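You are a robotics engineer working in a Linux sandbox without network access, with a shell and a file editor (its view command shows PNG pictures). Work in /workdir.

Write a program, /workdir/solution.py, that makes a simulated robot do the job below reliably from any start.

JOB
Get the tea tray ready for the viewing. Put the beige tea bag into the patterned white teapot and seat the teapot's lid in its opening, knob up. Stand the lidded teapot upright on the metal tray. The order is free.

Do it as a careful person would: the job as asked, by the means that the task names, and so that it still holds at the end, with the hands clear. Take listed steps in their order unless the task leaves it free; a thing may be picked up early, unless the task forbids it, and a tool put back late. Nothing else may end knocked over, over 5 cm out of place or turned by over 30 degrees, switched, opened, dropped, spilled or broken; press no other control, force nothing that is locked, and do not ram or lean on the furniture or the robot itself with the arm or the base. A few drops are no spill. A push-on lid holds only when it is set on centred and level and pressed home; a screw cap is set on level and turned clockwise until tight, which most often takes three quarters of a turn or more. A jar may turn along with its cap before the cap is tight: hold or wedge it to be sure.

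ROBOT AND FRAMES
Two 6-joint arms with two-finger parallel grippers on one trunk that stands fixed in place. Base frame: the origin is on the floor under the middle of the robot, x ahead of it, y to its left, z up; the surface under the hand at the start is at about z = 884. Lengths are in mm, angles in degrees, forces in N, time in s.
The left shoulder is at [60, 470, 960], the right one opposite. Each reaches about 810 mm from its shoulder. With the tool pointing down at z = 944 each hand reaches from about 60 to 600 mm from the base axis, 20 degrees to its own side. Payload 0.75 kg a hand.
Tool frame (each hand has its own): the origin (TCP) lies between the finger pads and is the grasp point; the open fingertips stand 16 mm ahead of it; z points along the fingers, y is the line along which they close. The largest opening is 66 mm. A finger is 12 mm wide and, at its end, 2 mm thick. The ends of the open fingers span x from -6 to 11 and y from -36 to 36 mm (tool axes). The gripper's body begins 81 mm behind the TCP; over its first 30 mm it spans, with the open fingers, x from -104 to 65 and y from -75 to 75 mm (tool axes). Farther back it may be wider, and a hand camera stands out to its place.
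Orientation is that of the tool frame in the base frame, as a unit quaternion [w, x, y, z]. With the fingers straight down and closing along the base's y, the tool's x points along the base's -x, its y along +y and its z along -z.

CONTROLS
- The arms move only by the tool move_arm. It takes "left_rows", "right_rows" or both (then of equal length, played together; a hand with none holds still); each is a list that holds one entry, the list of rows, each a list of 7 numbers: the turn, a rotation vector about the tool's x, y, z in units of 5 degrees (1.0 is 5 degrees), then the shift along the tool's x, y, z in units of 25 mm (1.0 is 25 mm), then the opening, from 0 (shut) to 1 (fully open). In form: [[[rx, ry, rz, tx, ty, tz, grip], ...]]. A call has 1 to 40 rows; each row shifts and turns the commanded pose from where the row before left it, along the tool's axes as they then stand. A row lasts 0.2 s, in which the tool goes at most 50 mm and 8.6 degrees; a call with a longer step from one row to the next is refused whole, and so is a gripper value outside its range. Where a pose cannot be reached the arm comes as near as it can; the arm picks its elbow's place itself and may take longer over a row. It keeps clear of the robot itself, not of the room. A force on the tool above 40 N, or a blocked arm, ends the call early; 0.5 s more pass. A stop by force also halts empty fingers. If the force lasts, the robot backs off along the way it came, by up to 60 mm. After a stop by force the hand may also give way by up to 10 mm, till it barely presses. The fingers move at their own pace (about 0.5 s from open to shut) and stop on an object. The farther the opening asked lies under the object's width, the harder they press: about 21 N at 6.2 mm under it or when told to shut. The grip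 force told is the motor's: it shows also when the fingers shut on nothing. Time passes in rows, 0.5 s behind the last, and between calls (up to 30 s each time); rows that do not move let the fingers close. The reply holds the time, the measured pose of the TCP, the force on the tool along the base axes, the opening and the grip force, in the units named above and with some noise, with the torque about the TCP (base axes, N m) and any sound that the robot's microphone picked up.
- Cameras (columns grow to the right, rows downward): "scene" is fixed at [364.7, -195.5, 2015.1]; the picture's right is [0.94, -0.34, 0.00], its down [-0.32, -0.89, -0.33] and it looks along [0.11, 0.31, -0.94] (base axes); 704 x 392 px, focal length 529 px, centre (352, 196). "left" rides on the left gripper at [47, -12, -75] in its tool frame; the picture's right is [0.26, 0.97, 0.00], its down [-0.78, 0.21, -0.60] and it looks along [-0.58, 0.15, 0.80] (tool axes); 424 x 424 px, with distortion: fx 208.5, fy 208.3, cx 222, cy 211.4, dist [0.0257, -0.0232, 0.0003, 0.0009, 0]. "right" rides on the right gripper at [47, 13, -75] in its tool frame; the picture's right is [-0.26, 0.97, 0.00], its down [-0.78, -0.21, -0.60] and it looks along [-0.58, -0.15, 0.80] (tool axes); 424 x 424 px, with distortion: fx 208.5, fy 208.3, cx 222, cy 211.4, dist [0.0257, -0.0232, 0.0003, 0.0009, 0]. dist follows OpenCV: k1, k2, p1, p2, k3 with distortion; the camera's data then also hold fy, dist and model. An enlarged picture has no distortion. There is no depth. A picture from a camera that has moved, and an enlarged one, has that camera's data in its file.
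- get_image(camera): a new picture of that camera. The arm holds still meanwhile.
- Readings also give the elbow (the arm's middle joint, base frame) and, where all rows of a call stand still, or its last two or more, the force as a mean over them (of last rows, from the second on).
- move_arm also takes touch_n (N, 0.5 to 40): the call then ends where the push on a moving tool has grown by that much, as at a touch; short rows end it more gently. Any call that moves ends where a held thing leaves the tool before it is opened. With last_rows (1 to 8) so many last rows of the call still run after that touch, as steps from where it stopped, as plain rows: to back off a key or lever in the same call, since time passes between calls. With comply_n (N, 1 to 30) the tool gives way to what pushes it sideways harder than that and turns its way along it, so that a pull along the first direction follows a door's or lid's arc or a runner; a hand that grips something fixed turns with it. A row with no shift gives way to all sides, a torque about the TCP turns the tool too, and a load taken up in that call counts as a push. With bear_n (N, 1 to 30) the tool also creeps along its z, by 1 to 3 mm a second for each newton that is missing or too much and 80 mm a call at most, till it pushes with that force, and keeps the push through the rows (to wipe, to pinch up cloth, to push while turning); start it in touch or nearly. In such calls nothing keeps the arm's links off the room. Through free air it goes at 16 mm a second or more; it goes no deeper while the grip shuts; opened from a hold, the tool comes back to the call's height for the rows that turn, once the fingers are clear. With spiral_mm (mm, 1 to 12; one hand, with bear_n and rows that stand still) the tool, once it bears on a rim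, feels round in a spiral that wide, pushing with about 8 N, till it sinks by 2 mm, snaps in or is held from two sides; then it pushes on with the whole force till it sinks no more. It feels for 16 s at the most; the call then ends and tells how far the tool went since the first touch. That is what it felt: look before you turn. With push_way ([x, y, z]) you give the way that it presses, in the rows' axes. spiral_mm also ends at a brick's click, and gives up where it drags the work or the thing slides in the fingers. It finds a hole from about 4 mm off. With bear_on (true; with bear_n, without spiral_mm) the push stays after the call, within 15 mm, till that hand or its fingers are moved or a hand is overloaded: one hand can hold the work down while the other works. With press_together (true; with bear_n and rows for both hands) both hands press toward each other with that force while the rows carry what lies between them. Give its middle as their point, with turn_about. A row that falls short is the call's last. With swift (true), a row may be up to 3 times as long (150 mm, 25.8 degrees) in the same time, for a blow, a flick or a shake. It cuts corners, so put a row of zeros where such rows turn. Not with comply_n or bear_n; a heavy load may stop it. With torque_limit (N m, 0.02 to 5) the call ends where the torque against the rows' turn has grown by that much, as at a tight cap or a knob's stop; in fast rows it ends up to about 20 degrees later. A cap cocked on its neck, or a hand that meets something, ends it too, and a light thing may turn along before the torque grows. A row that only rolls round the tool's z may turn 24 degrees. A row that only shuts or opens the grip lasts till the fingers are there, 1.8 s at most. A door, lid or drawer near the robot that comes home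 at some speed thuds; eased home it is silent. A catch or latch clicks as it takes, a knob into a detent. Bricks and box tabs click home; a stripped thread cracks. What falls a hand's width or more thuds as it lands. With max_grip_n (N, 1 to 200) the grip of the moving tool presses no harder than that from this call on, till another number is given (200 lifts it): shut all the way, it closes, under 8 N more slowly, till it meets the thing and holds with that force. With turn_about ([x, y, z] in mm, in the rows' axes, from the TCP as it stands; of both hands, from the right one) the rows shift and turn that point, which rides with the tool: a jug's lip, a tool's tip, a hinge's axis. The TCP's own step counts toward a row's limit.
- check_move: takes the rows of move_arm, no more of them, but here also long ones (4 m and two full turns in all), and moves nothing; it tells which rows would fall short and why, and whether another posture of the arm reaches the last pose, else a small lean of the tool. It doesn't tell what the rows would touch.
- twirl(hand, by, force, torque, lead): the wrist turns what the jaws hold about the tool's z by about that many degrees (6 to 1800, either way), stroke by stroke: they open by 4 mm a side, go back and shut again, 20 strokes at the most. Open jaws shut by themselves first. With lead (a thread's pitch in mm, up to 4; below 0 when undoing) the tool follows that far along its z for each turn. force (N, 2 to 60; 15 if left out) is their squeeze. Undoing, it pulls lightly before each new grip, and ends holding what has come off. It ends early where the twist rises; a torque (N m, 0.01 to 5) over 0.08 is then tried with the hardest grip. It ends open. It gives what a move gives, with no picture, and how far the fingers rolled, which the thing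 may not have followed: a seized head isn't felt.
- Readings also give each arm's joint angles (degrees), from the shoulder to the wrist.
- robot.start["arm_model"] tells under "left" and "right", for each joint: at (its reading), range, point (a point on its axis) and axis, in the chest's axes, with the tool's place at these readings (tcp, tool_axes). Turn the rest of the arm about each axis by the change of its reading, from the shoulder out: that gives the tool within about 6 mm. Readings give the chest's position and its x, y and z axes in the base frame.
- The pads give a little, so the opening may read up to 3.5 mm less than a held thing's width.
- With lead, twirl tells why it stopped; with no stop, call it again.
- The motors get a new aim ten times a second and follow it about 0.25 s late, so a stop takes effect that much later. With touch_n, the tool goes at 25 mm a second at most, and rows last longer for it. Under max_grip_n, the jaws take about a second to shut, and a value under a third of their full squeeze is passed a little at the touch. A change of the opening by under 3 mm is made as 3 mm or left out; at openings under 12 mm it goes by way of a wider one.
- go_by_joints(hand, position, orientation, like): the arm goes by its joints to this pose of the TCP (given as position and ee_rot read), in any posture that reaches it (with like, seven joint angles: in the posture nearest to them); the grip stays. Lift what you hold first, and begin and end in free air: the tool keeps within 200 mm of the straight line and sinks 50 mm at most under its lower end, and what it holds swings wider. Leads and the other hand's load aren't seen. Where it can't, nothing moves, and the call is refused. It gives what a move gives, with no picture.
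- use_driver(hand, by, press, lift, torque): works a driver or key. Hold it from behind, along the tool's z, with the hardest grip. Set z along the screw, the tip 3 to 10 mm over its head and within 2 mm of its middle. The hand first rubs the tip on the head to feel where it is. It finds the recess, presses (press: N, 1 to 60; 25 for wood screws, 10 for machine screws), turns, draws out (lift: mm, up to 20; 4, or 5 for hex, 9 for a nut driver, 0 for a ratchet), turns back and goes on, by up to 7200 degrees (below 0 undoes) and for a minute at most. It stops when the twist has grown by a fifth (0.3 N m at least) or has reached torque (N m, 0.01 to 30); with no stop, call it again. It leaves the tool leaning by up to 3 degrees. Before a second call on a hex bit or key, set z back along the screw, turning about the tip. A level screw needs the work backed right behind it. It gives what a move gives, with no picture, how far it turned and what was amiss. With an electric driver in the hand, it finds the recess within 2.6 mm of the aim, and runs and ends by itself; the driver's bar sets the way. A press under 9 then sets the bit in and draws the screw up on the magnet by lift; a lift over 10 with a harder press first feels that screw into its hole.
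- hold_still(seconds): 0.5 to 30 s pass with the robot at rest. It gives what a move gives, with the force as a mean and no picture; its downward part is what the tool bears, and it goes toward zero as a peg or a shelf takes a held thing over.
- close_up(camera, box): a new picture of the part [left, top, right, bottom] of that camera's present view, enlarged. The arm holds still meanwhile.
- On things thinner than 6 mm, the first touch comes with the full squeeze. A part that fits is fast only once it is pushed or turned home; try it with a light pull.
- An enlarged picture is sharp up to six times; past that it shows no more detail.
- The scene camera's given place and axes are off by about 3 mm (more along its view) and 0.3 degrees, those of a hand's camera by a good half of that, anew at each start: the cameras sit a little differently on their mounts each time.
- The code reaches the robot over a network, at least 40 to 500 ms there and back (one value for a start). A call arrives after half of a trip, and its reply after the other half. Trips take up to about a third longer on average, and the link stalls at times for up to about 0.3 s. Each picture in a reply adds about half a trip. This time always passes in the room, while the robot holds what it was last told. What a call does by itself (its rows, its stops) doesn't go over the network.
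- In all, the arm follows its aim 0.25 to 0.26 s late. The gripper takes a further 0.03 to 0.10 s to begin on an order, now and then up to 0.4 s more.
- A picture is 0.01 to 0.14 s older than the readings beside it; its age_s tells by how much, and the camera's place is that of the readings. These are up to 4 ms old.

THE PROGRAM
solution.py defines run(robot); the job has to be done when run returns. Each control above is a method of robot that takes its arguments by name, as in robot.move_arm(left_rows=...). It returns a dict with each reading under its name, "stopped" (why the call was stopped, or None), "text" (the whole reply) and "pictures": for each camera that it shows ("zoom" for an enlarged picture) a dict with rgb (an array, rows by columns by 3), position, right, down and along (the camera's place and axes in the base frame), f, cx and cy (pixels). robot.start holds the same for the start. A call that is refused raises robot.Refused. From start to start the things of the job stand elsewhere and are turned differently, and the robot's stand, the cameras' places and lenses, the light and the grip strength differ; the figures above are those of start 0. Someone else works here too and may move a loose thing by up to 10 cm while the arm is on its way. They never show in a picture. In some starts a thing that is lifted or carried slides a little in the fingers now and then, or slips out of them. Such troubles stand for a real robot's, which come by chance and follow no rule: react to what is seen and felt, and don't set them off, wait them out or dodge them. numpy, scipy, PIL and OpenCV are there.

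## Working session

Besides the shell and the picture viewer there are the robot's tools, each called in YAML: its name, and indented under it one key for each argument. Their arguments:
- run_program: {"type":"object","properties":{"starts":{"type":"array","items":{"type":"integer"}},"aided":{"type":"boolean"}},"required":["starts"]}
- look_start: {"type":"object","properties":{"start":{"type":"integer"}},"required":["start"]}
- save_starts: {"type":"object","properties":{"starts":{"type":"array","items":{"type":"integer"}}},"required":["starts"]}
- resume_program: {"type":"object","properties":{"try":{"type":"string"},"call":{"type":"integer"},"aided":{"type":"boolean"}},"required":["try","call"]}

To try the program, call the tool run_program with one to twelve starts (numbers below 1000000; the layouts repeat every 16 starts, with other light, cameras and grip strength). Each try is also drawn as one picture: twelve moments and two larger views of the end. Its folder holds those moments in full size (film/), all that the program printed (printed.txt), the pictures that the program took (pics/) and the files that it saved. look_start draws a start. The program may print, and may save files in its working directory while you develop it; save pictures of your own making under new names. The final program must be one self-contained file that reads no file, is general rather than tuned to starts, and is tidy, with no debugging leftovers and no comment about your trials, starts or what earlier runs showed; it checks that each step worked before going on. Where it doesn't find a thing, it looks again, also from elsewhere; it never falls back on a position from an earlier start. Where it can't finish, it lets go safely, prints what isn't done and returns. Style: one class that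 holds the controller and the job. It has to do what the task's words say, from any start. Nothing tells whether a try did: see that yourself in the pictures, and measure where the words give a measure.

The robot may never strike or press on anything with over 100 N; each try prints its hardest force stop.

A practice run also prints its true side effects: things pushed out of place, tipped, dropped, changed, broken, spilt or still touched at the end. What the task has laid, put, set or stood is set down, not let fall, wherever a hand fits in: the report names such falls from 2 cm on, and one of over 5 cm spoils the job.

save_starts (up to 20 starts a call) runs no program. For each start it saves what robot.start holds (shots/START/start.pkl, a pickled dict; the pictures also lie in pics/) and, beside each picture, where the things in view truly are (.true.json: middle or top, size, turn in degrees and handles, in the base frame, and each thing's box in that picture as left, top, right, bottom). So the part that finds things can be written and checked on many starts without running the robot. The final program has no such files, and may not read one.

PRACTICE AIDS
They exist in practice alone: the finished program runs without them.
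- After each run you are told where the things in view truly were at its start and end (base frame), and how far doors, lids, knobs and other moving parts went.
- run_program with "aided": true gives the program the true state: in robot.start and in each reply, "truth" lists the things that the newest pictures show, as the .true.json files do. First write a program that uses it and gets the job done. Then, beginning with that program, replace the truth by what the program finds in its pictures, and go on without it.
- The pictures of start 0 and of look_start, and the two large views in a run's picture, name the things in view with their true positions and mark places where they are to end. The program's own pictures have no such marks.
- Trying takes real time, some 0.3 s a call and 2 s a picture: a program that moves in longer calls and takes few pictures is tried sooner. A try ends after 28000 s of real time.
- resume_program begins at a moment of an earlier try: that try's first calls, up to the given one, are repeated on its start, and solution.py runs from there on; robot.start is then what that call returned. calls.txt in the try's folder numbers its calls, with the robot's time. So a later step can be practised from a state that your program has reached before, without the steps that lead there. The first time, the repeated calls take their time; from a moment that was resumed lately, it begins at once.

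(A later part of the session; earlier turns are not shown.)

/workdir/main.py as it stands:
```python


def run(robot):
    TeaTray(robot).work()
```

View /workdir/tmp/v.png

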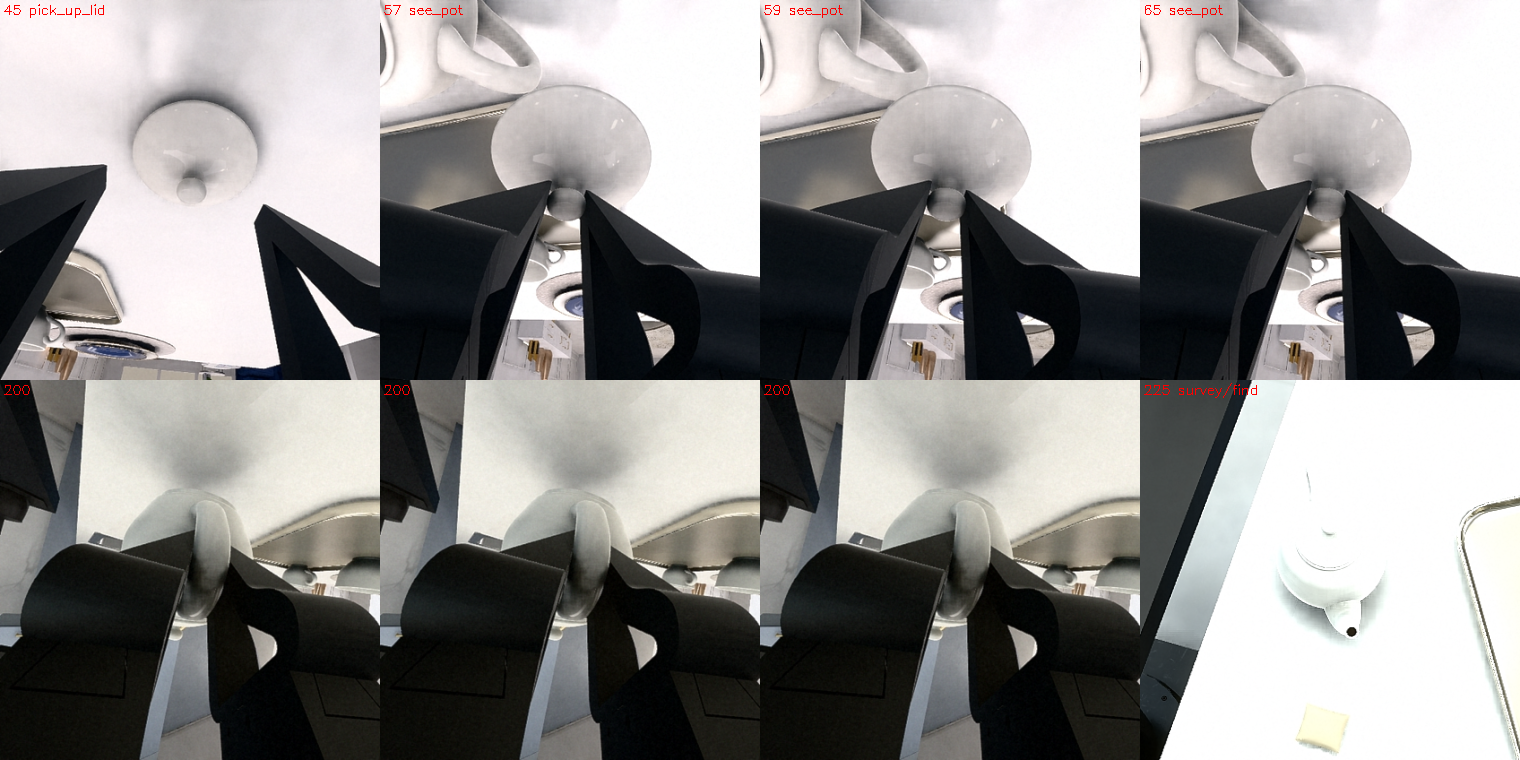

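```bash
cd /workdir && ls && wc -l core.py sight.py things.py job.py dev.py main.py && cat core.py
```

```text
build.sh
core.py
dev.py
exp.py
exp1.py
exp2.py
job.py
main.py
old
pics
runs
shots
sight.py
solution.py
start0
things.py
tmp
  327 core.py
  210 sight.py
  163 things.py
  595 job.py
   78 dev.py
    4 main.py
 1377 total
import math
from types import SimpleNamespace

import cv2
import numpy as np
from scipy.ndimage import gaussian_filter1d, grey_erosion, maximum_filter1d
from scipy.optimize import least_squares
from scipy.spatial.transform import Rotation

# Lengths are in mm and angles in degrees; heights of things count from the surface they stand on.
COUNTER_Z = 885.0
CLEAR_Z = COUNTER_Z + 200
UP = np.array([0.0, 0.0, 1.0])
WORK_MIDDLE = np.array([480.0, 110.0, COUNTER_Z])
NEVER = 1e6

SIDES = {"left": -1, "right": 1}
UPPER_ARM, FOREARM, HAND, ELBOW_CRANK = 305.94, 300.0, 200.0, 11.31
JOINT_LOW = np.array([-170, -98, 26, -165, 12, -168])
JOINT_HIGH = np.array([170, 66, 165, 165, 122, 168])
JOINT_SLACK = np.array([0.14, 0.74, 0.48, 0.1, 0.26, 0.12])
# An arm's errors: six joint offsets, two tilts of the tool, three shifts of the shoulder and the sag.
ARM_ERROR_SPREAD = np.array([2, 1.5, 1.5, 4, 2, 3.5, 0.5, 0.5, 6, 6, 3, 0.5])
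FINGERTIP, PAD = np.array([3.5, 0.0, 15.5]), np.array([3.5, 0.0, 9.0])
HAND_BODY = np.array([[x, side * y, z] for side in (-1, 1) for x, y, z in
                      ((65, 0, -75), (65, 35, -75), (30, 75, -81), (-30, 75, -81), (-65, 25, -81), (-104, 25, -81),
                       (65, 35, -115), (35, 35, -160), (35, 35, -200))])
HAND_VIEW = [60, 10, 384, 334]

# Turned shapes, as rings of (radius, height, bead); smooth rings show only on the skyline.
POT_HEIGHT, POT_FOOT, SPOUT_OUT, LID_SEAT, KNOB_HEIGHT, CUP_HEIGHT = 93.0, 35.0, 98.5, 88.0, 28.0, 62.0
BELLY = [(radius - 3, 6.0 + 8 * i, 3.0) for i, radius in
         enumerate((42.3, 46.7, 50.6, 54.3, 55.6, 56.2, 55.9, 54.5, 52.2, 49.9, 42.5))]
POT_BODY = SimpleNamespace(smooth=BELLY, sharp=[], signed=False)
OPEN_POT = SimpleNamespace(smooth=[], sharp=[(33.05, POT_HEIGHT, -2.0)], signed=True)
LID = SimpleNamespace(smooth=[(24, 13, 1), (12, 17.5, 1)], sharp=[(34.1, 8.1, 0.2), (4.25, 29.6, 3)], signed=False)
LIDDED_POT = SimpleNamespace(smooth=BELLY + [(r, z + LID_SEAT, bead) for r, z, bead in LID.smooth],
                             sharp=[(r, z + LID_SEAT, bead) for r, z, bead in LID.sharp], signed=False)
CUP = SimpleNamespace(smooth=[], sharp=[(41.5, 60.5, -1.5), (41.5, 60.5, 1.5)], signed=False)
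TRAY_SIZE, TRAY_FLAT = np.array([174.0, 114.0]), np.array([165.0, 105.0])
TRAY_CORNER, TRAY_FLOOR, TRAY_RIM = 35.0, 4.0, 16.0

# Ways to hold the pot: side (0 handle, 180 spout), the fingertips' place from its axis and foot, lean and roll.
# Only fingers that are braced on the belly can lift it; the pinches slide it round on the counter.
BRACED = SimpleNamespace(side=0, out=55.0, up=43.0, lean=40.0, roll=0.0)
PINCHES = [SimpleNamespace(side=side, out=out, up=up, lean=lean, roll=roll) for side, out, up, lean, roll in
           ((0, 88, 52, 0, 0), (0, 88, 52, 0, 180), (180, 81, 60, 35, 0))]
LOW_LIFT, HIGH_LIFT = 46.0, 98.0
# The standing pot as upright columns: place along the handle's way, radius, top.
POT_COLUMNS = ((0, 56, 82), (0, 38, 97), (75, 22, 78), (-68, 16, 60), (-92, 13, 98))
# The pot and the hand on its handle as columns: place along and across the handle's way, radius, underside.
HELD_COLUMNS = np.array([[0, 0, 47, 0], [0, 0, 56, 16], [-72, 0, 15, 25], [-92, 0, 11, 55], [62, 0, 8, 11],
                         [88, 0, 11, 28], [70, 16, 11, 32], [70, -16, 11, 32], [95, 16, 16, 52], [95, -16, 16, 52],
                         [150, 0, 30, 55]])


class TeaTray:
    def __init__(self, robot):
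        self.robot = robot
        self.reading = dict(robot.start)
        self.opening = {hand: 1.0 for hand in SIDES}
        self.aim = {hand: self.joints(hand) for hand in SIDES}
        self.mount = {}
        for hand in SIDES:
            p, R = self.read_pose(hand)
            view = self.as_view(robot.start["pictures"][hand], hand)
            self.mount[hand] = SimpleNamespace(eye=R.T @ (view.eye - p), axes=R.T @ view.axes, shift=np.zeros(3))
        n = len(ARM_ERROR_SPREAD)
        self.slot = {"left": slice(0, n), "right": slice(n, 2 * n), "pot": slice(-4, -2), "lid": slice(-2, None)}
        self.belief = np.zeros(2 * n + 4)
        self.doubt = np.diag(np.r_[ARM_ERROR_SPREAD, ARM_ERROR_SPREAD, [1000.0] * 4] ** 2)
        self.calibrated = set()
        self.tray = self.pot = self.lid = self.bag = self.load = None
        self.ground, self.mistaken = [], []
        self.bag_let_in = self.bag_in = self.lid_seated = False

    @staticmethod
    def require(condition, trouble):
        if not condition:
            raise RuntimeError(trouble)

    # ---- geometry

    @staticmethod
    def about(degrees, i, j):
        """Rotations that turn axis i toward axis j, for one angle or an array of them."""
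        angle = np.radians(degrees)
        R = np.zeros(np.shape(angle) + (3, 3))
        R[..., i, i] = R[..., j, j] = np.cos(angle)
        R[..., j, i], R[..., i, j], R[..., 3 - i - j, 3 - i - j] = np.sin(angle), -np.sin(angle), 1
        return R

    def about_z(self, degrees):
        return self.about(degrees, 0, 1)

    def about_y(self, degrees):
        return self.about(degrees, 2, 0)

    @staticmethod
    def turn(vector):
        return cv2.Rodrigues(np.radians(np.array(vector, float)))[0]

    @staticmethod
    def turn_of(R):
        return Rotation.from_matrix(R).as_rotvec(degrees=True)

    @staticmethod
    def heading(vector):
        return np.degrees(np.arctan2(vector[..., 1], vector[..., 0]))

    @staticmethod
    def unit(vectors):
        return vectors / (np.linalg.norm(vectors, axis=-1, keepdims=True) + 1e-12)

    def way(self, degrees):
        return self.about_z(degrees)[..., 0]

    def attitude(self, heading, lean=0.0, roll=0.0):
        """Fingers down, then leant toward the heading, then rolled about their own axis."""
        return self.about_z(heading) @ self.about_y(180 - lean) @ self.about_z(roll)

    @staticmethod
    def shoulder(hand):
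        return np.array([60.0, -470.0 * SIDES[hand], 960.0])

    def forward(self, hand, q):
        side = SIDES[hand]
        base = self.about_z(side * q[0])
        forearm = base @ self.about_y(q[1] + q[2])
        R = forearm @ self.about_z(side * q[3]) @ self.about_y(q[4]) @ self.about_z(side * q[5])
        elbow = UPPER_ARM * (base @ self.about_y(q[1] + ELBOW_CRANK))[:, 2]
        return self.shoulder(hand) + elbow + FOREARM * forearm[:, 2] + HAND * R[:, 2], R

    def inverse(self, hand, p, R):
        side = SIDES[hand]
        wrist = p - HAND * R[..., 2] - self.shoulder(hand)
        span = np.clip(np.linalg.norm(wrist, axis=-1), 20.0, UPPER_ARM + FOREARM - 0.01)
        pitch = np.arctan2(np.linalg.norm(wrist[..., :2], axis=-1), wrist[..., 2])
        upper = np.degrees(pitch - np.arccos((UPPER_ARM**2 + span**2 - FOREARM**2) / (2 * UPPER_ARM * span)))
        lower = np.degrees(pitch + np.arccos((FOREARM**2 + span**2 - UPPER_ARM**2) / (2 * FOREARM * span)))
        yaw = self.heading(wrist)
        M = (self.about_z(yaw) @ self.about_y(lower)).swapaxes(-1, -2) @ R
        return np.stack([side * yaw, upper - ELBOW_CRANK, lower - upper + ELBOW_CRANK, side * self.heading(M[..., 2]),
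                         np.degrees(np.arccos(np.clip(M[..., 2, 2], -1, 1))),
                         side * self.heading(M[..., 2, :] * [-1, 1, 0])], axis=-1)

    # ---- where the hands truly are

    def read_pose(self, hand):
        quaternion = np.roll(self.reading[hand + "_ee_rot"], -1)
        return np.array(self.reading[hand + "_position"], float), Rotation.from_quat(quaternion).as_matrix()

    def joints(self, hand):
        return self.inverse(hand, *self.read_pose(hand))

    def true_pose(self, hand, q=None, belief=None):
        """The tool's pose with the arm's estimated joint offsets, sag and mounting errors."""
        q = self.joints(hand) if q is None else q
        error = (self.belief if belief is None else belief)[self.slot[hand]]
        bent = q + error[:6]
        bent[1] += error[11] * (math.sin(math.radians(q[1] + ELBOW_CRANK)) + 0.4 * math.sin(math.radians(q[1] + q[2])))
        p, R = self.forward(hand, bent)
        return p + error[8:11], R @ self.turn([error[6], error[7], 0])

    def joints_for(self, hand, p, R):
        """The joint readings at which the tool truly has this pose."""
        read_p, read_R = p, R
        for _ in range(4):
            q = self.inverse(hand, read_p, read_R)
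            true_p, true_R = self.true_pose(hand, q)
            at_p, at_R = self.forward(hand, q)
            read_p, read_R = at_p + p - true_p, R @ true_R.T @ at_R
        return self.inverse(hand, read_p, read_R)

    @staticmethod
    def leeway(q):
        return np.min(np.minimum(q - JOINT_LOW, JOINT_HIGH - q), axis=-1)

    def forgetting(self, name):
        """The doubt as it would be with nothing known of a thing's place."""
        slot, doubt = self.slot[name], self.doubt.copy()
        doubt[slot, :] = doubt[:, slot] = 0
        doubt[slot, slot] = np.eye(2) * 1000.0**2
        return doubt

    def learn(self, name, misfit, spread, may_move=False):
        """One Kalman step that drives misfit(belief) to zero, unless that is past belief; tells which it was."""
        miss = misfit(self.belief)
        slope = np.array([misfit(self.belief + step) - miss for step in 0.01 * np.eye(len(self.belief))]).T / 0.01
        doubt, noise = self.doubt, np.diag(np.square(spread))
        if may_move and miss[:2] @ np.linalg.solve((slope @ doubt @ slope.T + noise)[:2, :2], miss[:2]) > 16:
            doubt = self.forgetting(name)
        expected = slope @ doubt @ slope.T + noise
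        self.surprise = miss @ np.linalg.solve(expected, miss)
        if self.surprise > 30:
            return False
        gain = doubt @ slope.T @ np.linalg.inv(expected)
        self.belief, self.doubt = self.belief - gain @ miss, doubt - gain @ expected @ gain.T
        return True

    def learn_from_scene(self, name, point, spread):
        self.doubt = self.forgetting(name)
        self.learn(name, lambda belief: point[:2] - belief[self.slot[name]], [spread, spread])

    def learn_from_hand(self, view, name, fit, floor, spread):
        """Takes in a hand's sight of a thing that stands level on this floor; gives its place, or None if absurd."""
        p, R = view.pose
        top, normal, height = R.T @ (fit.top - p), R.T @ fit.lean[:, 2], np.linalg.norm(fit.top - fit.at)
        far = max(np.linalg.norm(top - self.mount[view.camera].eye) / 180, 1) ** 2

        def misfit(belief):
            p, R = self.true_pose(view.camera, view.joints, belief)
            return np.r_[p + R @ top - np.r_[belief[self.slot[name]], floor + height], np.degrees((R @ normal)[:2])]

        if not self.learn(name, misfit, far * np.array(spread), view.camera in self.calibrated):
            return None
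        self.place_view(view)
        return view.pose[0] + view.pose[1] @ top - height * UP

    # ---- motion

    def call(self, control, **arguments):
        reply = getattr(self.robot, control)(**arguments)
        self.reading.update(reply)
        return reply

    @staticmethod
    def give(q):
        """How far each joint's command has to lead it against gravity, and how much farther either way against friction."""
        upper, lower = np.sin(np.radians([q[1] + ELBOW_CRANK, q[1] + q[2]]))
        shoulder = np.eye(6)[1]
        return (0.8 - 1.05 * upper - 1.2 * lower) * shoulder, JOINT_SLACK + 0.62 * abs(upper) * shoulder

    def play(self, hand, rows):
        rows = [[*(float(v) for v in row), self.opening[hand]] for row in rows]
        for i in range(0, len(rows), 40):
            stopped = self.call("move_arm", **{hand + "_rows": [rows[i:i + 40]]})["stopped"]
            if stopped:
                self.aim[hand] = self.joints(hand)
                return stopped
        return None

    def lead(self, hand, path):
        """Runs through joint readings, leading each joint by what gravity and friction take up; tells any stop."""
        last, aim, rows = self.joints(hand), self.aim[hand], []
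        slack = aim - last - self.give(last)[0]
        p, R = self.forward(hand, aim)
        for q in path:
            sag, most = self.give(q)
            slack, last = np.clip(slack + 12 * (q - last), -most, most), q
            aim = q + sag + slack
            next_p, next_R = self.forward(hand, aim)
            turn = self.turn_of(R.T @ next_R)
            parts = math.ceil(max(np.linalg.norm(turn) / 8.4, np.linalg.norm(next_p - p) / 48, 1e-6))
            for _ in range(parts):
                rows.append(np.r_[turn / 5, R.T @ (next_p - p) / 25] / parts)
                R = R @ self.turn(turn / parts)
            p = next_p
        stopped = self.play(hand, rows)
        if not stopped:
            self.aim[hand] = aim
        return stopped

    def follow(self, hand, path):
        """Follows a path; friction in a stretched arm can trip the force stop, so there it goes on after one."""
        for _ in range(5):
            stopped = self.lead(hand, path)
            q = self.joints(hand)
            sag, most = self.give(q)
            self.aim[hand] = np.clip(self.aim[hand], q + sag - most, q + sag + most)
            if not stopped or "force" not in stopped or q[2] > 60:
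                break
            path = path[np.abs(np.array(path) - q).max(axis=1).argmin():]
        self.require(not stopped, f"the {hand} arm was stopped: {stopped}")

    @staticmethod
    def pace(rows):
        """Fractions of a way, eased at both ends."""
        s = np.linspace(0, 1, math.ceil(1.3 * rows + 1e-6) + 1)[1:]
        return s - 0.3 * np.sin(2 * np.pi * s) / (2 * np.pi)

    def swing(self, hand, p, R):
        """Goes to a pose by the joints, without dipping on the way; for free air only."""
        start, end = self.joints(hand), self.joints_for(hand, p, R)
        floor = min(self.forward(hand, q)[0][2] for q in (start, end)) - 10
        path = []
        for s in self.pace(max(np.max(np.abs(end - start) / [5, 5, 6, 7, 7, 7.5]), 1)):
            q = start + s * (end - start)
            while self.forward(hand, q)[0][2] < floor:
                q[1] -= 0.5
            path.append(q)
        self.follow(hand, path)

    def line(self, hand, p, R=None, step=20.0):
        """Goes to a pose on a straight line, by step mm a row."""
        from_p, from_R = self.true_pose(hand)
        turn = np.zeros(3) if R is None else self.turn_of(R @ from_R.T)
        rows = max(np.linalg.norm(p - from_p) / step, np.linalg.norm(turn) / min(6.0, step / 2))
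        self.follow(hand, [self.joints_for(hand, from_p + s * (p - from_p), self.turn(s * turn) @ from_R)
                           for s in self.pace(rows)])

    def settle(self, hand, p, R, within, step):
        """Goes to a pose and takes out what friction and sag leave over."""
        for _ in range(6):
            self.line(hand, p, R, step)
            if np.linalg.norm(self.true_pose(hand)[0] - p) < within:
                return

    def touch_down(self, hand, level, beyond=22.0):
        """Sinks in small steps until something bears the tool, as is expected at that level; tells whether it did."""
        p, R = self.true_pose(hand)
        lags, z = [], p[2]
        while z > level - beyond:
            p = p - 2 * UP
            if self.lead(hand, [self.joints_for(hand, p, R)]):
                return True
            z = self.true_pose(hand)[0][2]
            lags.append(z - p[2])
            if lags[-1] > 18 or (z < level + 6 and lags[-1] - min(lags[-7:]) > 8):
                self.lead(hand, [self.joints_for(hand, p + 4 * UP, R)])
                return True
        return False

    def grip(self, hand, width):
        self.opening[hand] = width / 66.0
        self.play(hand, np.zeros((3, 6)))
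        return self.reading[hand + "_grip_width"]
```

```bash
cd /workdir && cat job.py
```

```text
    # ---- choosing poses

    def obstacles(self, *names):
        """The cups and the named things as upright columns of (place, radius, top)."""
        columns = list(self.tray.columns)
        if "pot" in names:
            columns += [(self.pot.at + along * self.way(self.pot.yaw), radius, self.pot.at[2] + top)
                        for along, radius, top in POT_COLUMNS + ((0, 25, 121),) * self.pot.lidded]
        if "lid" in names and self.lid and not self.pot.lidded:
            columns.append((self.lid.at, 35, self.lid.at[2] + 32))
        return columns

    @staticmethod
    def squeeze(room):
        """The cost of having only so much room."""
        return np.where(room > 7, 0.2 * np.maximum(30 - room, 0) ** 2, NEVER)

    def strain(self, hand, p, R):
        """The cost of poses near the joints' limits; a nearly straight elbow turns friction into false force."""
        error = self.belief[self.slot[hand]]
        q = self.inverse(hand, p - error[8:11], R) - error[:6]
        leeway = self.leeway(q)
        cost = 3 * np.maximum(12 - leeway, 0) + 0.15 * np.maximum(58 - q[..., 2], 0) ** 2
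        return np.where((leeway > 3) & (q[..., 2] > 36), cost, NEVER)

    def crowding(self, p, R, width, columns):
        """The cost of the hand coming near the columns, or its body near the counter."""
        fingers = [[3 + x * (5 + 0.33 * back), y * (width / 2 + 3 + 0.42 * back), 16 - back]
                   for back in (0, 22, 44, 66, 88) for x in (-1, 1) for y in (-1, 1)]
        points = p[..., None, :] + np.vstack([HAND_BODY, fingers]) @ R.swapaxes(-1, -2)
        room = points[..., :len(HAND_BODY), 2].min(axis=-1) - COUNTER_Z
        for at, radius, top in columns:
            gap = np.maximum(np.linalg.norm((points - at)[..., :2], axis=-1) - radius, points[..., 2] - top)
            room = np.minimum(room, gap.min(axis=-1))
        return 0.5 * np.maximum(25 - room, 0) ** 2

    def stances(self, hand, tips, backs, columns, width=40, most=45, roll=0, ahead=0.0):
        """Attitudes by heading and lean, and the cost of each for fingertips that stand so far back from the tips."""
        aside, lean = np.arange(-90, 91, 7.5)[:, None], np.arange(0, most + 1, 3)
        R = self.attitude(self.heading(tips[0] - self.shoulder(hand)) + aside, lean, roll)
        cost = lean + 0.4 * np.abs(aside)
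        for p in (tip - R @ (FINGERTIP + [-ahead, 0, back]) for tip in tips for back in backs):
            cost = cost + 4 * self.strain(hand, p, R) + self.crowding(p, R, width, columns)
        return cost, R

    def cheapest(self, cost, choices, what):
        self.require(cost.min() < NEVER, f"{what} is out of reach")
        return choices[np.unravel_index(cost.argmin(), cost.shape)]

    # ---- getting about

    def overhead(self, hand, p, R):
        """The pose raised to the height for free travel, and drawn in if that is out of reach."""
        p = np.r_[p[:2], max(p[2], CLEAR_Z)]
        inward = self.way(self.heading(self.shoulder(hand) - p))
        for _ in range(20):
            if self.joints_for(hand, p, R)[2] > 45:
                break
            p = p + 10 * inward
        return p

    def rise(self, hand):
        p, R = self.true_pose(hand)
        if p[2] < CLEAR_Z - 25:
            self.line(hand, self.overhead(hand, p, R), R, 30)

    def travel(self, hand, p, R):
        """Goes over everything to a pose in free air."""
        self.rise(hand)
        top = self.overhead(hand, p, R)
        self.swing(hand, top, R)
        if np.linalg.norm(top - p) > 1:
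            self.line(hand, p, R, 25)

    def back_off(self, hand, distance, step=15.0):
        p, R = self.true_pose(hand)
        self.line(hand, p - distance * R[:, 2], R, step)

    def park(self, *hands):
        for hand in hands:
            heading = 60 if hand == "left" else 0
            place = self.shoulder(hand) + 240 * self.way(heading) + 210 * UP
            if np.linalg.norm(self.true_pose(hand)[0] - place) > 60:
                self.travel(hand, place, self.attitude(heading))

    def look_at(self, hand, point, back, roll=0, ahead=0.0):
        """Points the fingertips at a point from so far back, or the camera from farther off if need be."""
        for ahead, back in [ahead, back] + np.arange(0, 130, 12)[:, None] * [2, 1]:
            cost, R = self.stances(hand, [point], [back], self.obstacles("pot", "lid"), 66, 42, roll, ahead)
            if cost.min() < 90:
                break
        R = self.cheapest(cost, R, "a place to look from")
        self.travel(hand, point - R @ (FINGERTIP + [-ahead, 0, back]), R)

    # ---- finding things

    def lookouts(self, by_hand):
        """Ever more thorough looks: each is a camera, with the middle and the reach of what it is to search."""
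        yield "scene", WORK_MIDDLE, 540
        for x, y in ((-110, 270), (-110, -270), (-110, 0), (170, 200), (170, -200)):
            yield "scene", WORK_MIDDLE + [x, y, 0], 250
        for hand, heading in (("left", 0), ("left", -30), ("left", -60), ("right", 60), ("right", 30)) * by_hand:
            self.park(*(other for other in SIDES if other != hand))
            below = np.r_[(self.shoulder(hand) + 320 * self.way(heading))[:2], COUNTER_Z]
            self.travel(hand, below + 245 * UP, self.attitude(heading))
            yield hand, below, 260

    def find(self, last, seek, measure, size, by_hand=True):
        """Looks for a thing where it last was, then everywhere; each likely place gets an enlarged picture."""
        found = last and measure(self.view("scene", last.at, size), last.at)
        for camera, middle, reach in () if found else self.lookouts(by_hand):
            places = [at for _, at in seek(self.view(camera, middle, reach), middle, reach)
                      if all(np.linalg.norm(at - wrong) > 30 for wrong in self.mistaken)]
            for at in places[:4]:
                found = measure(self.view(camera, at, size), at)
                if found:
                    found.by_hand = camera in SIDES
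                    self.park(*SIDES)
                    return found
        if not found:
            self.mistaken = []
        return found

    def require_there(self, there, thing, name):
        """Notes a place where a hand's close look does not bear out the find, to pass it over next time."""
        if not there:
            self.mistaken.append(thing.at)
        self.require(there, f"{name} is not where it was seen")

    def survey(self):
        self.park(*SIDES)
        tray = self.find(self.tray, self.seek_tray, self.measure_tray, 250)
        self.require(tray, "the tray is not to be seen")
        self.tray = tray
        pot = self.find(self.pot, self.seek_pot, self.measure_pot, 200)
        self.require(pot, "the teapot is not to be seen")
        self.pot = pot
        self.learn_from_scene("pot", pot.at, 30 if getattr(pot, "by_hand", False) else 2.5 if pot.lidded else 1.2)
        self.lid_seated = self.lid_seated and pot.shut
        self.ground += [pot.at, tray.at]

    def see_pot(self, hand, *reaches):
        """Looks for the pot from where the hand is, and takes in what that tells of pot and arm; None if not seen."""
        view = self.close_up(hand)
        if self.opening[hand] == 1 and not self.mount[hand].shift.any():
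            self.find_mount(view)
        shape, least = (LIDDED_POT, 0.3) if self.pot.lidded else (OPEN_POT, 0.42 if self.load else 0.7)
        for tries, reach in enumerate(reaches):
            fit = self.pinpoint(view, shape, self.pot.at, reach)
            if fit.share > 0.48 and fit.score > least + 0.1 * tries and not self.at_a_cup(fit.at):
                spread = [2, 2, 2, 3, 3] if self.pot.lidded else np.array([0.7, 0.7, 0.9, 0.7, 0.7]) / fit.share
                at = self.learn_from_hand(view, "pot", fit, self.floor_under(self.pot.at), spread)
                if at is not None:
                    self.pot.at = at
                    return view
        return None

    def calibrate(self, hand):
        """Learns how the arm and its camera truly stand from looks at the pot, which has to stay put meanwhile."""
        before, at, seen = (self.belief, self.doubt), self.pot.at, 0
        try:
            for back, roll in ((95, 0), (60, 45), (50, -30), (85, -15), (75, 20)):
                if seen < 3:
                    self.look_at(hand, self.pot.at + POT_HEIGHT * UP, back, roll)
                    seen += bool(self.see_pot(hand, 45))
            self.survey()
            self.require(np.linalg.norm(self.pot.at - at) < 8, "the teapot was moved")
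        except RuntimeError:
            self.belief, self.doubt = before
            raise
        self.calibrated.add(hand)

    def choose_hand(self, taking, placing):
        """The hand that best takes a thing and places it; failing that, one that can pass it on over the counter."""
        direct = min(SIDES, key=lambda hand: np.min(taking[hand] + placing[hand]))
        hand = direct if np.min(taking[direct] + placing[direct]) < 900 else min(SIDES, key=lambda hand: np.min(taking[hand]))
        if hand not in self.calibrated:
            self.calibrate(hand)
        return hand

    # ---- the tea bag

    def bag_stances(self, hand):
        cost, R = self.stances(hand, [self.bag.at + 3 * UP], (0, 70), self.obstacles("pot", "lid"), 56, 27)
        askew = (self.heading(R[..., 1]) - self.bag.yaw + 45) % 90 - 45
        return cost + 0.06 * askew**2, R

    def mouth_stances(self, hand):
        return self.stances(hand, [self.pot.at + POT_HEIGHT * UP], (-25, 30, 100), self.obstacles(), most=36)

    def holds_bag(self, hand):
        view = self.close_up(hand)
        p, R = view.pose
        ground = np.median(self.yellowness(view.rgb[view.grey > np.percentile(view.grey, 70)]))
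        return np.percentile(self.yellow_at(view, p + R @ FINGERTIP, 16), 97) > ground + 0.11

    def bag_shows_inside(self):
        hand = min(self.calibrated, key=lambda hand: self.mouth_stances(hand)[0].min())
        self.park(*(other for other in SIDES if other != hand))
        for back, ahead in ((50, -12), (50, -42), (75, -25)):
            self.look_at(hand, self.pot.at + POT_HEIGHT * UP, back, ahead=ahead)
            view = self.see_pot(hand, 21, 110)
            if view:
                plain, yellowest = np.percentile(self.yellow_at(view, self.pot.at + POT_HEIGHT * UP, 25), [15, 98])
                if yellowest > plain + 0.13:
                    return True
        return False

    def pick_up_bag(self, hand):
        for back, move in ((85, self.travel), (45, self.line)):
            R = self.cheapest(*self.bag_stances(hand), "the tea bag")
            move(hand, self.bag.at - back * R[:, 2], R)
            view = self.close_up(hand)
            seen = [self.measure_bag(view, at) for _, at in self.seek_bag(view, self.bag.at, 15)[:2]]
            self.require_there(any(seen), self.bag, "the tea bag")
            self.bag = next(filter(None, seen))
        R = self.cheapest(*self.bag_stances(hand), "the tea bag")
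        self.grip(hand, 56)
        p = self.bag.at - R @ FINGERTIP
        self.settle(hand, p + 28 * UP, R, 2.5, 15)
        self.line(hand, p + 12 * UP, R, 6)
        self.require(self.touch_down(hand, p[2]), "the fingers do not meet the counter")
        self.grip(hand, 0)
        self.load = SimpleNamespace(name="bag", hand=hand, base=FINGERTIP, level=self.attitude(0, 30))
        self.back_off(hand, 45)
        self.require(self.holds_bag(hand), "the tea bag is not in the fingers")

    def put_bag_in(self):
        bag = self.find(self.bag, self.seek_bag, self.measure_bag, 70, not self.bag_let_in)
        if not bag and self.bag_let_in:
            self.bag_in = True
            return
        self.require(bag, "the tea bag is not to be seen")
        self.bag, self.bag_let_in = bag, False
        self.ground.append(bag.at)
        hand = self.choose_hand(*({hand: stances(hand)[0].min() for hand in SIDES}
                                  for stances in (self.bag_stances, self.mouth_stances)))
        self.pick_up_bag(hand)
        for _ in range(4):
            R, at = self.cheapest(*self.mouth_stances(hand), "the teapot"), self.pot.at
            self.travel(hand, at + POT_HEIGHT * UP - 105 * R[:, 2], R)
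            self.require(self.see_pot(hand, 21, 110), "the teapot is not where it was seen")
            if np.linalg.norm(self.pot.at - at) < 25:
                self.line(hand, self.pot.at + POT_HEIGHT * UP - 55 * R[:, 2], R)
                self.require(self.see_pot(hand, 21, 110), "the teapot is not where it was seen")
                if np.linalg.norm(self.pot.at - at) < 25:
                    break
        self.require(self.holds_bag(hand), "the tea bag has slipped out")
        mouth, deep = self.pot.at + POT_HEIGHT * UP - R @ FINGERTIP, 30 * R[2, 2] ** 2
        self.settle(hand, mouth - 16 * R[:, 2], R, 1.5, 15)
        for depth, width in ((deep, 22), (deep / 2, 36)):
            self.line(hand, mouth + depth * R[:, 2], R, 8)
            self.grip(hand, width)
        self.load, self.bag_let_in = None, True
        self.back_off(hand, 65)
        self.rise(hand)
        self.grip(hand, 66)
        self.bag_in = self.bag_shows_inside()

    # ---- the lid

    def knob_stances(self, hand):
        columns = self.obstacles() if self.pot.lidded else self.obstacles("pot")
        return self.stances(hand, [self.lid.at + (KNOB_HEIGHT - 6) * UP], (0, 75), columns, 36)

    def seat_stances(self, hand):
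        knob = self.pot.at + (LID_SEAT + KNOB_HEIGHT - 6) * UP
        return self.stances(hand, [knob, knob + 45 * UP], (0, 40), self.obstacles(), 36)

    def holds_lid(self, hand):
        return 10 < self.reading[hand + "_grip_width"] < 18

    def pick_up_lid(self, hand):
        cost, R = self.knob_stances(hand)
        onward = np.minimum(self.seat_stances(hand)[0].min(axis=0), 900 + 2 * np.abs(3 * np.arange(cost.shape[1]) - 33))
        R, floor = self.cheapest(cost + onward, R, "the lid"), self.lid.at[2]
        for back, move in ((80, self.travel), (40, self.line)):
            move(hand, self.lid.at + KNOB_HEIGHT * UP - back * R[:, 2], R)
            view = self.close_up(hand)
            fit = self.pinpoint(view, LID, self.lid.at, 30 if back == 80 else 10)
            self.require_there(fit.score > (0.15 if self.pot.lidded else 0.27), self.lid, "the lid")
            if self.pot.lidded:
                self.lid.at = fit.at + KNOB_HEIGHT * (fit.lean[:, 2] - UP)
            elif fit.share > 0.5 or back == 80:
                at = self.learn_from_hand(view, "lid", fit, floor, np.array([0.6, 0.6, 1, 2, 2]) / fit.share**2)
                self.require(at is not None, "the lid does not lie as it should")
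                self.lid.at = at
        self.grip(hand, 36)
        self.settle(hand, self.lid.at + KNOB_HEIGHT * UP - R @ PAD, R, 0.7, 10)
        self.grip(hand, 0)
        self.require(self.holds_lid(hand), "the lid's knob is not in the fingers")
        p, R = self.true_pose(hand)
< truncated lines 294-326 >
...t.at + (LID_SEAT + KNOB_HEIGHT) * UP, 32, ahead=ahead)
            views.append(self.view(hand, self.pot.at + POT_HEIGHT * UP, 85))
        there = max(self.pinpoint(view, LID, self.pot.at + LID_SEAT * UP, 8).score for view in views) > 0.25
        return there and not any(self.lid_gapes(view, self.pot.at) for view in views)

    def put_lid_on(self):
        if self.pot.lidded:
            self.lid = SimpleNamespace(at=self.pot.at + LID_SEAT * UP)
        else:
            lid = self.find(self.lid, self.seek_lid, self.measure_lid, 70)
            self.require(lid, "the lid is not to be seen")
            self.lid = lid
            self.ground.append(lid.at)
            self.learn_from_scene("lid", lid.at, 30 if getattr(lid, "by_hand", False) else 3)
        hand = self.choose_hand(*({hand: stances(hand)[0].min(axis=0) for hand in SIDES}
                                  for stances in (self.knob_stances, self.seat_stances)))
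        self.pick_up_lid(hand)
        p, R = self.true_pose(hand)
        self.line(hand, np.r_[p[:2], self.pot.at[2] + LID_SEAT + 35 - (R @ self.load.base)[2]], R)
        steady = 0
        for height, aside in ((32, 62), (22, 58), (26, 66), (40, 64), (22, 60), (30, 62)):
            seat, R = self.pot.at + LID_SEAT * UP, self.level_at(hand, self.pot.at)
            beside = seat + R @ ([0, -SIDES[hand] * aside, height / R[2, 2]] - self.load.base)
            self.require(self.strain(hand, beside, R) < NEVER, "the teapot is out of reach")
            self.line(hand, beside, R)
            self.require(self.holds_lid(hand), "the lid has slipped out")
            view = self.see_pot(hand, 21, 110)
            moved = np.linalg.norm(self.pot.at + LID_SEAT * UP - seat)
            if view:
                self.see_held_lid(view)
                steady = steady + 1 if moved < 20 else 0
                if steady >= 2 and moved < 3:
                    break
        self.require(steady >= 2, "the teapot is not where it was seen")
        R = self.level_at(hand, self.pot.at)
        seat = self.pot.at + LID_SEAT * UP - R @ self.load.base
        self.line(hand, seat + 20 * UP, R)
        self.settle(hand, seat + 12 * UP, R, 0.8, 8)
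        for height in (8, 4, 1):
            self.line(hand, seat + height * UP, R, 4)
        self.require(self.pot_shows_under_lid(hand) or self.touch_down(hand, seat[2], 8), "the teapot is not under the lid")
        self.grip(hand, 36)
        self.load, self.pot.lidded = None, True
        self.back_off(hand, 45)
        self.grip(hand, 66)
        self.lid_seated = self.lid_sits_level(hand)

    # ---- the pot

    def hold_pose(self, hold, at, yaw):
        R = self.attitude(yaw + hold.side + 180, hold.lean, hold.roll)
        return at + hold.out * self.way(yaw + hold.side) + hold.up * UP - R @ FINGERTIP, R

    def inset(self, at):
        """How far the pot's foot is within the tray's flat."""
        return -self.beyond_tray(at).max(axis=-1) - POT_FOOT

    def room(self, at, yaw):
        """How far the held pot stays from the cups and from the tray when its foot is at these places."""
        cups = rim = np.inf
        for along, across, radius, underside in HELD_COLUMNS:
            column = at + self.about_z(yaw) @ [along, across, underside]
            for centre, size, top in self.tray.columns:
                gap = np.linalg.norm((column - centre)[..., :2], axis=-1) - radius - size
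                cups = np.minimum(cups, np.where(column[..., 2] < top + 22, gap, np.inf))
            if underside < TRAY_RIM + 6:
                rim = np.minimum(rim, np.linalg.norm(np.maximum(self.beyond_tray(column) - 15, 0), axis=-1) - radius)
        return cups, rim

    def taking_cost(self, hand, hold, at, yaw):
        p, R = self.hold_pose(hold, at, yaw)
        back = p - 45 * R[..., 2]
        return 4 * sum(self.strain(hand, q, R) for q in (p, back, back + 50 * UP))

    @staticmethod
    def flood(ends, toll, steps):
        """The least cost from each node of a lattice to an end."""
        cost = np.minimum(ends + toll, NEVER)
        while True:
            better = np.minimum(cost, toll + grey_erosion(cost, structure=-steps, mode="wrap"))
            if np.array_equal(better, cost):
                return cost
            cost = better

    def plan_pot(self):
        """The next move of the pot: onto the tray or, where that is awkward, to a better stand on the counter."""
        x, y, _ = self.pot.at
        low_end, high_end = np.min(self.ground, axis=0), np.max(self.ground, axis=0)
        xs = x + 15 * np.arange(-int((x - low_end[0]) / 15 + 0.5) - 1, (high_end[0] + 150 - x) / 15)
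        ys = y + 15 * np.arange(-int((y - low_end[1] + 220) / 15), (high_end[1] + 220 - y) / 15)
        yaw = self.pot.yaw + 10.0 * np.arange(36)
        at = np.stack(np.meshgrid(xs, ys, [COUNTER_Z], indexing="ij"), axis=-1)
        here = np.abs(xs - x).argmin(), np.abs(ys - y).argmin(), 0
        fence = np.pad(np.zeros((len(xs) - 2, len(ys) - 2, 1)), [(1, 1), (1, 1), (0, 0)], constant_values=NEVER)
        steps = 15 * np.linalg.norm(np.indices((3, 3, 3)) - 1, axis=0)
        passing, standing = (self.room(at + lift * UP, yaw)[0] + 0 * fence for lift in (LOW_LIFT, TRAY_FLOOR))
        plans, onward = [], NEVER
        for hand in SIDES:
            low, high = (self.strain(hand, *self.hold_pose(BRACED, at + lift * UP, yaw)) for lift in (LOW_LIFT, HIGH_LIFT))
            over = high + 150 < low + self.squeeze(passing)
            toll = fence + np.where(over, high + 150, low + self.squeeze(passing))
            cost = self.flood(6 * (self.squeeze(standing) + self.squeeze(self.inset(at)) + low), toll, steps)
            total = cost + self.taking_cost(hand, BRACED, at, yaw) + 600 * (hand not in self.calibrated)
            onward = np.minimum(onward, total)
            plans.append((total[here], hand, BRACED, cost, toll, np.where(over, HIGH_LIFT, LOW_LIFT)))
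        if min(plan[0] for plan in plans) > 2500:
            clear = np.minimum(standing, self.room(at, yaw)[1] + 10)
            tight = self.squeeze(np.maximum(clear, 8 * (clear >= clear[here] - 2)))
            stands = onward + 6 * self.squeeze(clear) + NEVER * ((at[..., 1] < low_end[1]) | (at[..., 1] > high_end[1]))
            for hand in SIDES:
                for hold in (BRACED, *PINCHES):
                    taking = self.taking_cost(hand, hold, self.pot.at, self.pot.yaw)
                    if taking < NEVER:
                        lift = 22.0 * (hold is BRACED)
                        toll = fence + tight + 20 + self.strain(hand, *self.hold_pose(hold, at + lift * UP, yaw))
                        cost = self.flood(stands, toll, steps)
                        extra = 700 + 500 * (hold is not BRACED) + 500 * (hold.side > 0) + 600 * (hand not in self.calibrated)
                        plans.append((cost[here] + taking + extra, hand, hold, cost, toll, np.full(cost.shape, lift)))
        total, hand, hold, cost, toll, lifts = min(plans, key=lambda plan: plan[0])
        self.require(total < NEVER, "there is no way to bring the teapot onto the tray")
        nodes, moves = [np.array(here)], np.indices((3, 3, 3)).reshape(3, -1).T - 1
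        while True:
            around = nodes[-1] + moves
            index = around[:, 0], around[:, 1], around[:, 2] % 36
            rest = np.where(steps.ravel() > 0, cost[index] + steps.ravel(), np.inf)
            if rest.min() + toll[index][13] > cost[index][13] + 1e-6:
                break
            nodes.append(around[rest.argmin()])
        i, j, k = np.array(nodes).T
        way = np.c_[xs[i], ys[j], COUNTER_Z + maximum_filter1d(lifts[i, j, k % 36], 3), self.pot.yaw + 10.0 * k]
        return SimpleNamespace(hand=hand, hold=hold, way=way, cost=total)

    def spout_is_gone(self):
        """Whether the scene camera has a free view of where the spout's mouth should be, and it is not there."""
        spot = self.pot.at - SPOUT_OUT * self.way(self.pot.yaw)
        view = self.view("scene", spot, 100)
        return not self.spout_holes(view, spot, 20) and self.is_white(view, spot + POT_HEIGHT * UP)

    def tray_has_moved(self):
        view = self.view("scene", self.tray.at, 330)
        there = self.match_tray(view, self.tray.at, 10, 5.0, [self.tray.yaw])[0]
        return self.match_tray(view, self.tray.at, 110, 5.0, [self.tray.yaw])[0] > there + 0.08

    def holds_pot(self, hand):
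        return 3 < self.reading[hand + "_grip_width"] < 28

    def take_hold_of_pot(self, hand, hold):
        p, R = self.hold_pose(hold, self.pot.at, self.pot.yaw)
        self.travel(hand, p - 45 * R[:, 2] + 50 * UP, R)
        self.see_pot(hand, 21)
        p, R = self.hold_pose(hold, self.pot.at, self.pot.yaw)
        self.require(not self.spout_is_gone(), "the teapot was moved")
        self.line(hand, p - 45 * R[:, 2], R)
        self.grip(hand, 44)
        self.require(not self.spout_is_gone(), "the teapot was moved")
        self.settle(hand, p + 9 * self.way(self.pot.yaw + hold.side), R, 1.5, 10)
        self.line(hand, p, R, 4)
        width = self.grip(hand, 0)
        self.require(self.holds_pot(hand) and (hold is not BRACED or width < 10.5), "the handle is not deep in the fingers")
        self.load = SimpleNamespace(name="pot", hand=hand, hold=hold, width=width, way=[])

    def require_firm_hold(self):
        hand = self.load.hand
        self.require(self.holds_pot(hand), "the teapot has slipped out")
        self.require(self.load.hold is not BRACED or abs(self.reading[hand + "_grip_width"] - self.load.width) < 1.7,
                     "the teapot slides in the fingers")

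    def carry_pot(self, way, check=lambda: None):
        """Takes the held pot along a way of (x, y, z, heading), with its corners rounded."""
        hand, hold = self.load.hand, self.load.hold
        way = gaussian_filter1d(np.pad(np.repeat(way, 2, axis=0), [(4, 6), (0, 0)], "edge"), 1.6, axis=0, mode="nearest")
        self.settle(hand, *self.hold_pose(hold, way[0, :3], way[0, 3]), 3 if hold is BRACED else 10, 8)
        for part in np.array_split(way, math.ceil(len(way) / 16)):
            check()
            self.follow(hand, [self.joints_for(hand, *self.hold_pose(hold, node[:3], node[3])) for node in part])
            self.load.way += list(part[::2])
        self.settle(hand, *self.hold_pose(hold, way[-1, :3], way[-1, 3]), 3 if hold is BRACED else 10, 8)

    def set_pot_down(self, node):
        hand, hold = self.load.hand, self.load.hold
        self.pot.at, self.pot.yaw = np.r_[node[:2], self.floor_under(node)], node[3]
        if hold is BRACED:
            p, R = self.hold_pose(hold, self.pot.at, self.pot.yaw)
            self.line(hand, p + 14 * UP, R, 5)
            self.require(self.touch_down(hand, p[2]), "nothing bears the teapot")
        self.grip(hand, 36)
        self.load = None
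        self.back_off(hand, 60, 12)
        self.grip(hand, 66)

    def move_pot(self):
        plan = self.plan_pot()
        if plan.hand not in self.calibrated:
            self.calibrate(plan.hand)
        self.take_hold_of_pot(plan.hand, plan.hold)
        plan.way[0, :2] = self.pot.at[:2]
        self.carry_pot(plan.way, self.require_firm_hold)
        self.require(self.holds_pot(plan.hand), "the teapot has slipped out")
        self.require(not self.tray_has_moved(), "the tray was moved")
        self.set_pot_down(plan.way[-1])

    # ---- the whole job

    def lay_down_load(self):
        """Lays the bag or the lid on a free part of the counter, as near to the other hand as may be."""
        hand, base = self.load.hand, self.load.base
        low_end, high_end = np.min(self.ground, axis=0), np.max(self.ground, axis=0)
        places = np.stack(np.meshgrid(np.arange(low_end[0], high_end[0], 10), np.arange(low_end[1] - 60, high_end[1], 10),
                                      [COUNTER_Z]), axis=-1).reshape(-1, 3)
        R, other = self.level_at(hand, places), self.shoulder(hand) * [1, -1, 1]
        room = self.beyond_tray(places).max(axis=-1) - 15
        for at, radius, _ in self.obstacles("pot", "lid" if self.load.name == "bag" else None):
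            room = np.minimum(room, np.linalg.norm((places - at)[:, :2], axis=-1) - radius)
        cost = (self.squeeze(room - 45) + 4 * self.strain(hand, places - R @ base, R)
                + self.crowding(places - R @ base, R, 56, self.obstacles("pot")) + np.linalg.norm(places - other, axis=-1))
        place, R = (self.cheapest(cost, choices, "a free place") for choices in (places, R))
        self.travel(hand, place + 18 * UP - R @ base, R)
        self.touch_down(hand, (place - R @ base)[2])

    def let_go(self):
        """Sets down whatever is still held, and clears both hands."""
        load = self.load
        if load and load.name == "pot" and self.holds_pot(load.hand) and load.way:
            way = np.array(load.way[::-1])
            self.carry_pot(way)
            self.set_pot_down(way[-1])
        elif load and load.name == "pot" and self.holds_pot(load.hand):
            self.touch_down(load.hand, self.hold_pose(load.hold, self.pot.at, self.pot.yaw)[0][2])
        elif load and load.name != "pot":
            self.back_off(load.hand, 30)
            if (self.holds_lid if load.name == "lid" else self.holds_bag)(load.hand):
                self.lay_down_load()
        self.load = None
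        for hand in SIDES:
            if self.opening[hand] < 1 or self.true_pose(hand)[0][2] < CLEAR_Z - 60:
                self.grip(hand, max(36, 66 * self.opening[hand]))
                self.back_off(hand, 50)
                self.grip(hand, 66)
        self.park(*SIDES)

    def steps_left(self):
        on_tray = self.pot and self.inset(self.pot.at) > -4
        return [(step, name) for done, step, name in
                ((self.bag_in, self.put_bag_in, "put the tea bag into the teapot"),
                 (self.lid_seated, self.put_lid_on, "seat the lid on the teapot"),
                 (on_tray, self.move_pot, "stand the teapot on the tray")) if not done]

    def work(self):
        troubles = (RuntimeError, self.robot.Refused)
        for _ in range(16):
            try:
                self.let_go()
                self.survey()
                if not self.steps_left():
                    print("Done: the lidded teapot stands on the tray with the tea bag in it.")
                    return
                for hand in SIDES:
                    near = np.linalg.norm(self.pot.at - self.shoulder(hand)) < 760
                    if near and hand not in self.calibrated and not self.pot.lidded:
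                        self.calibrate(hand)
                step, name = self.steps_left()[0]
                print("Next:", name)
                step()
            except troubles as trouble:
                print("Trouble:", trouble)
        try:
            self.let_go()
        except troubles as trouble:
            print("Trouble:", trouble)
        print("Not done:", "; ".join(name for _, name in self.steps_left()) or "the last check")
```

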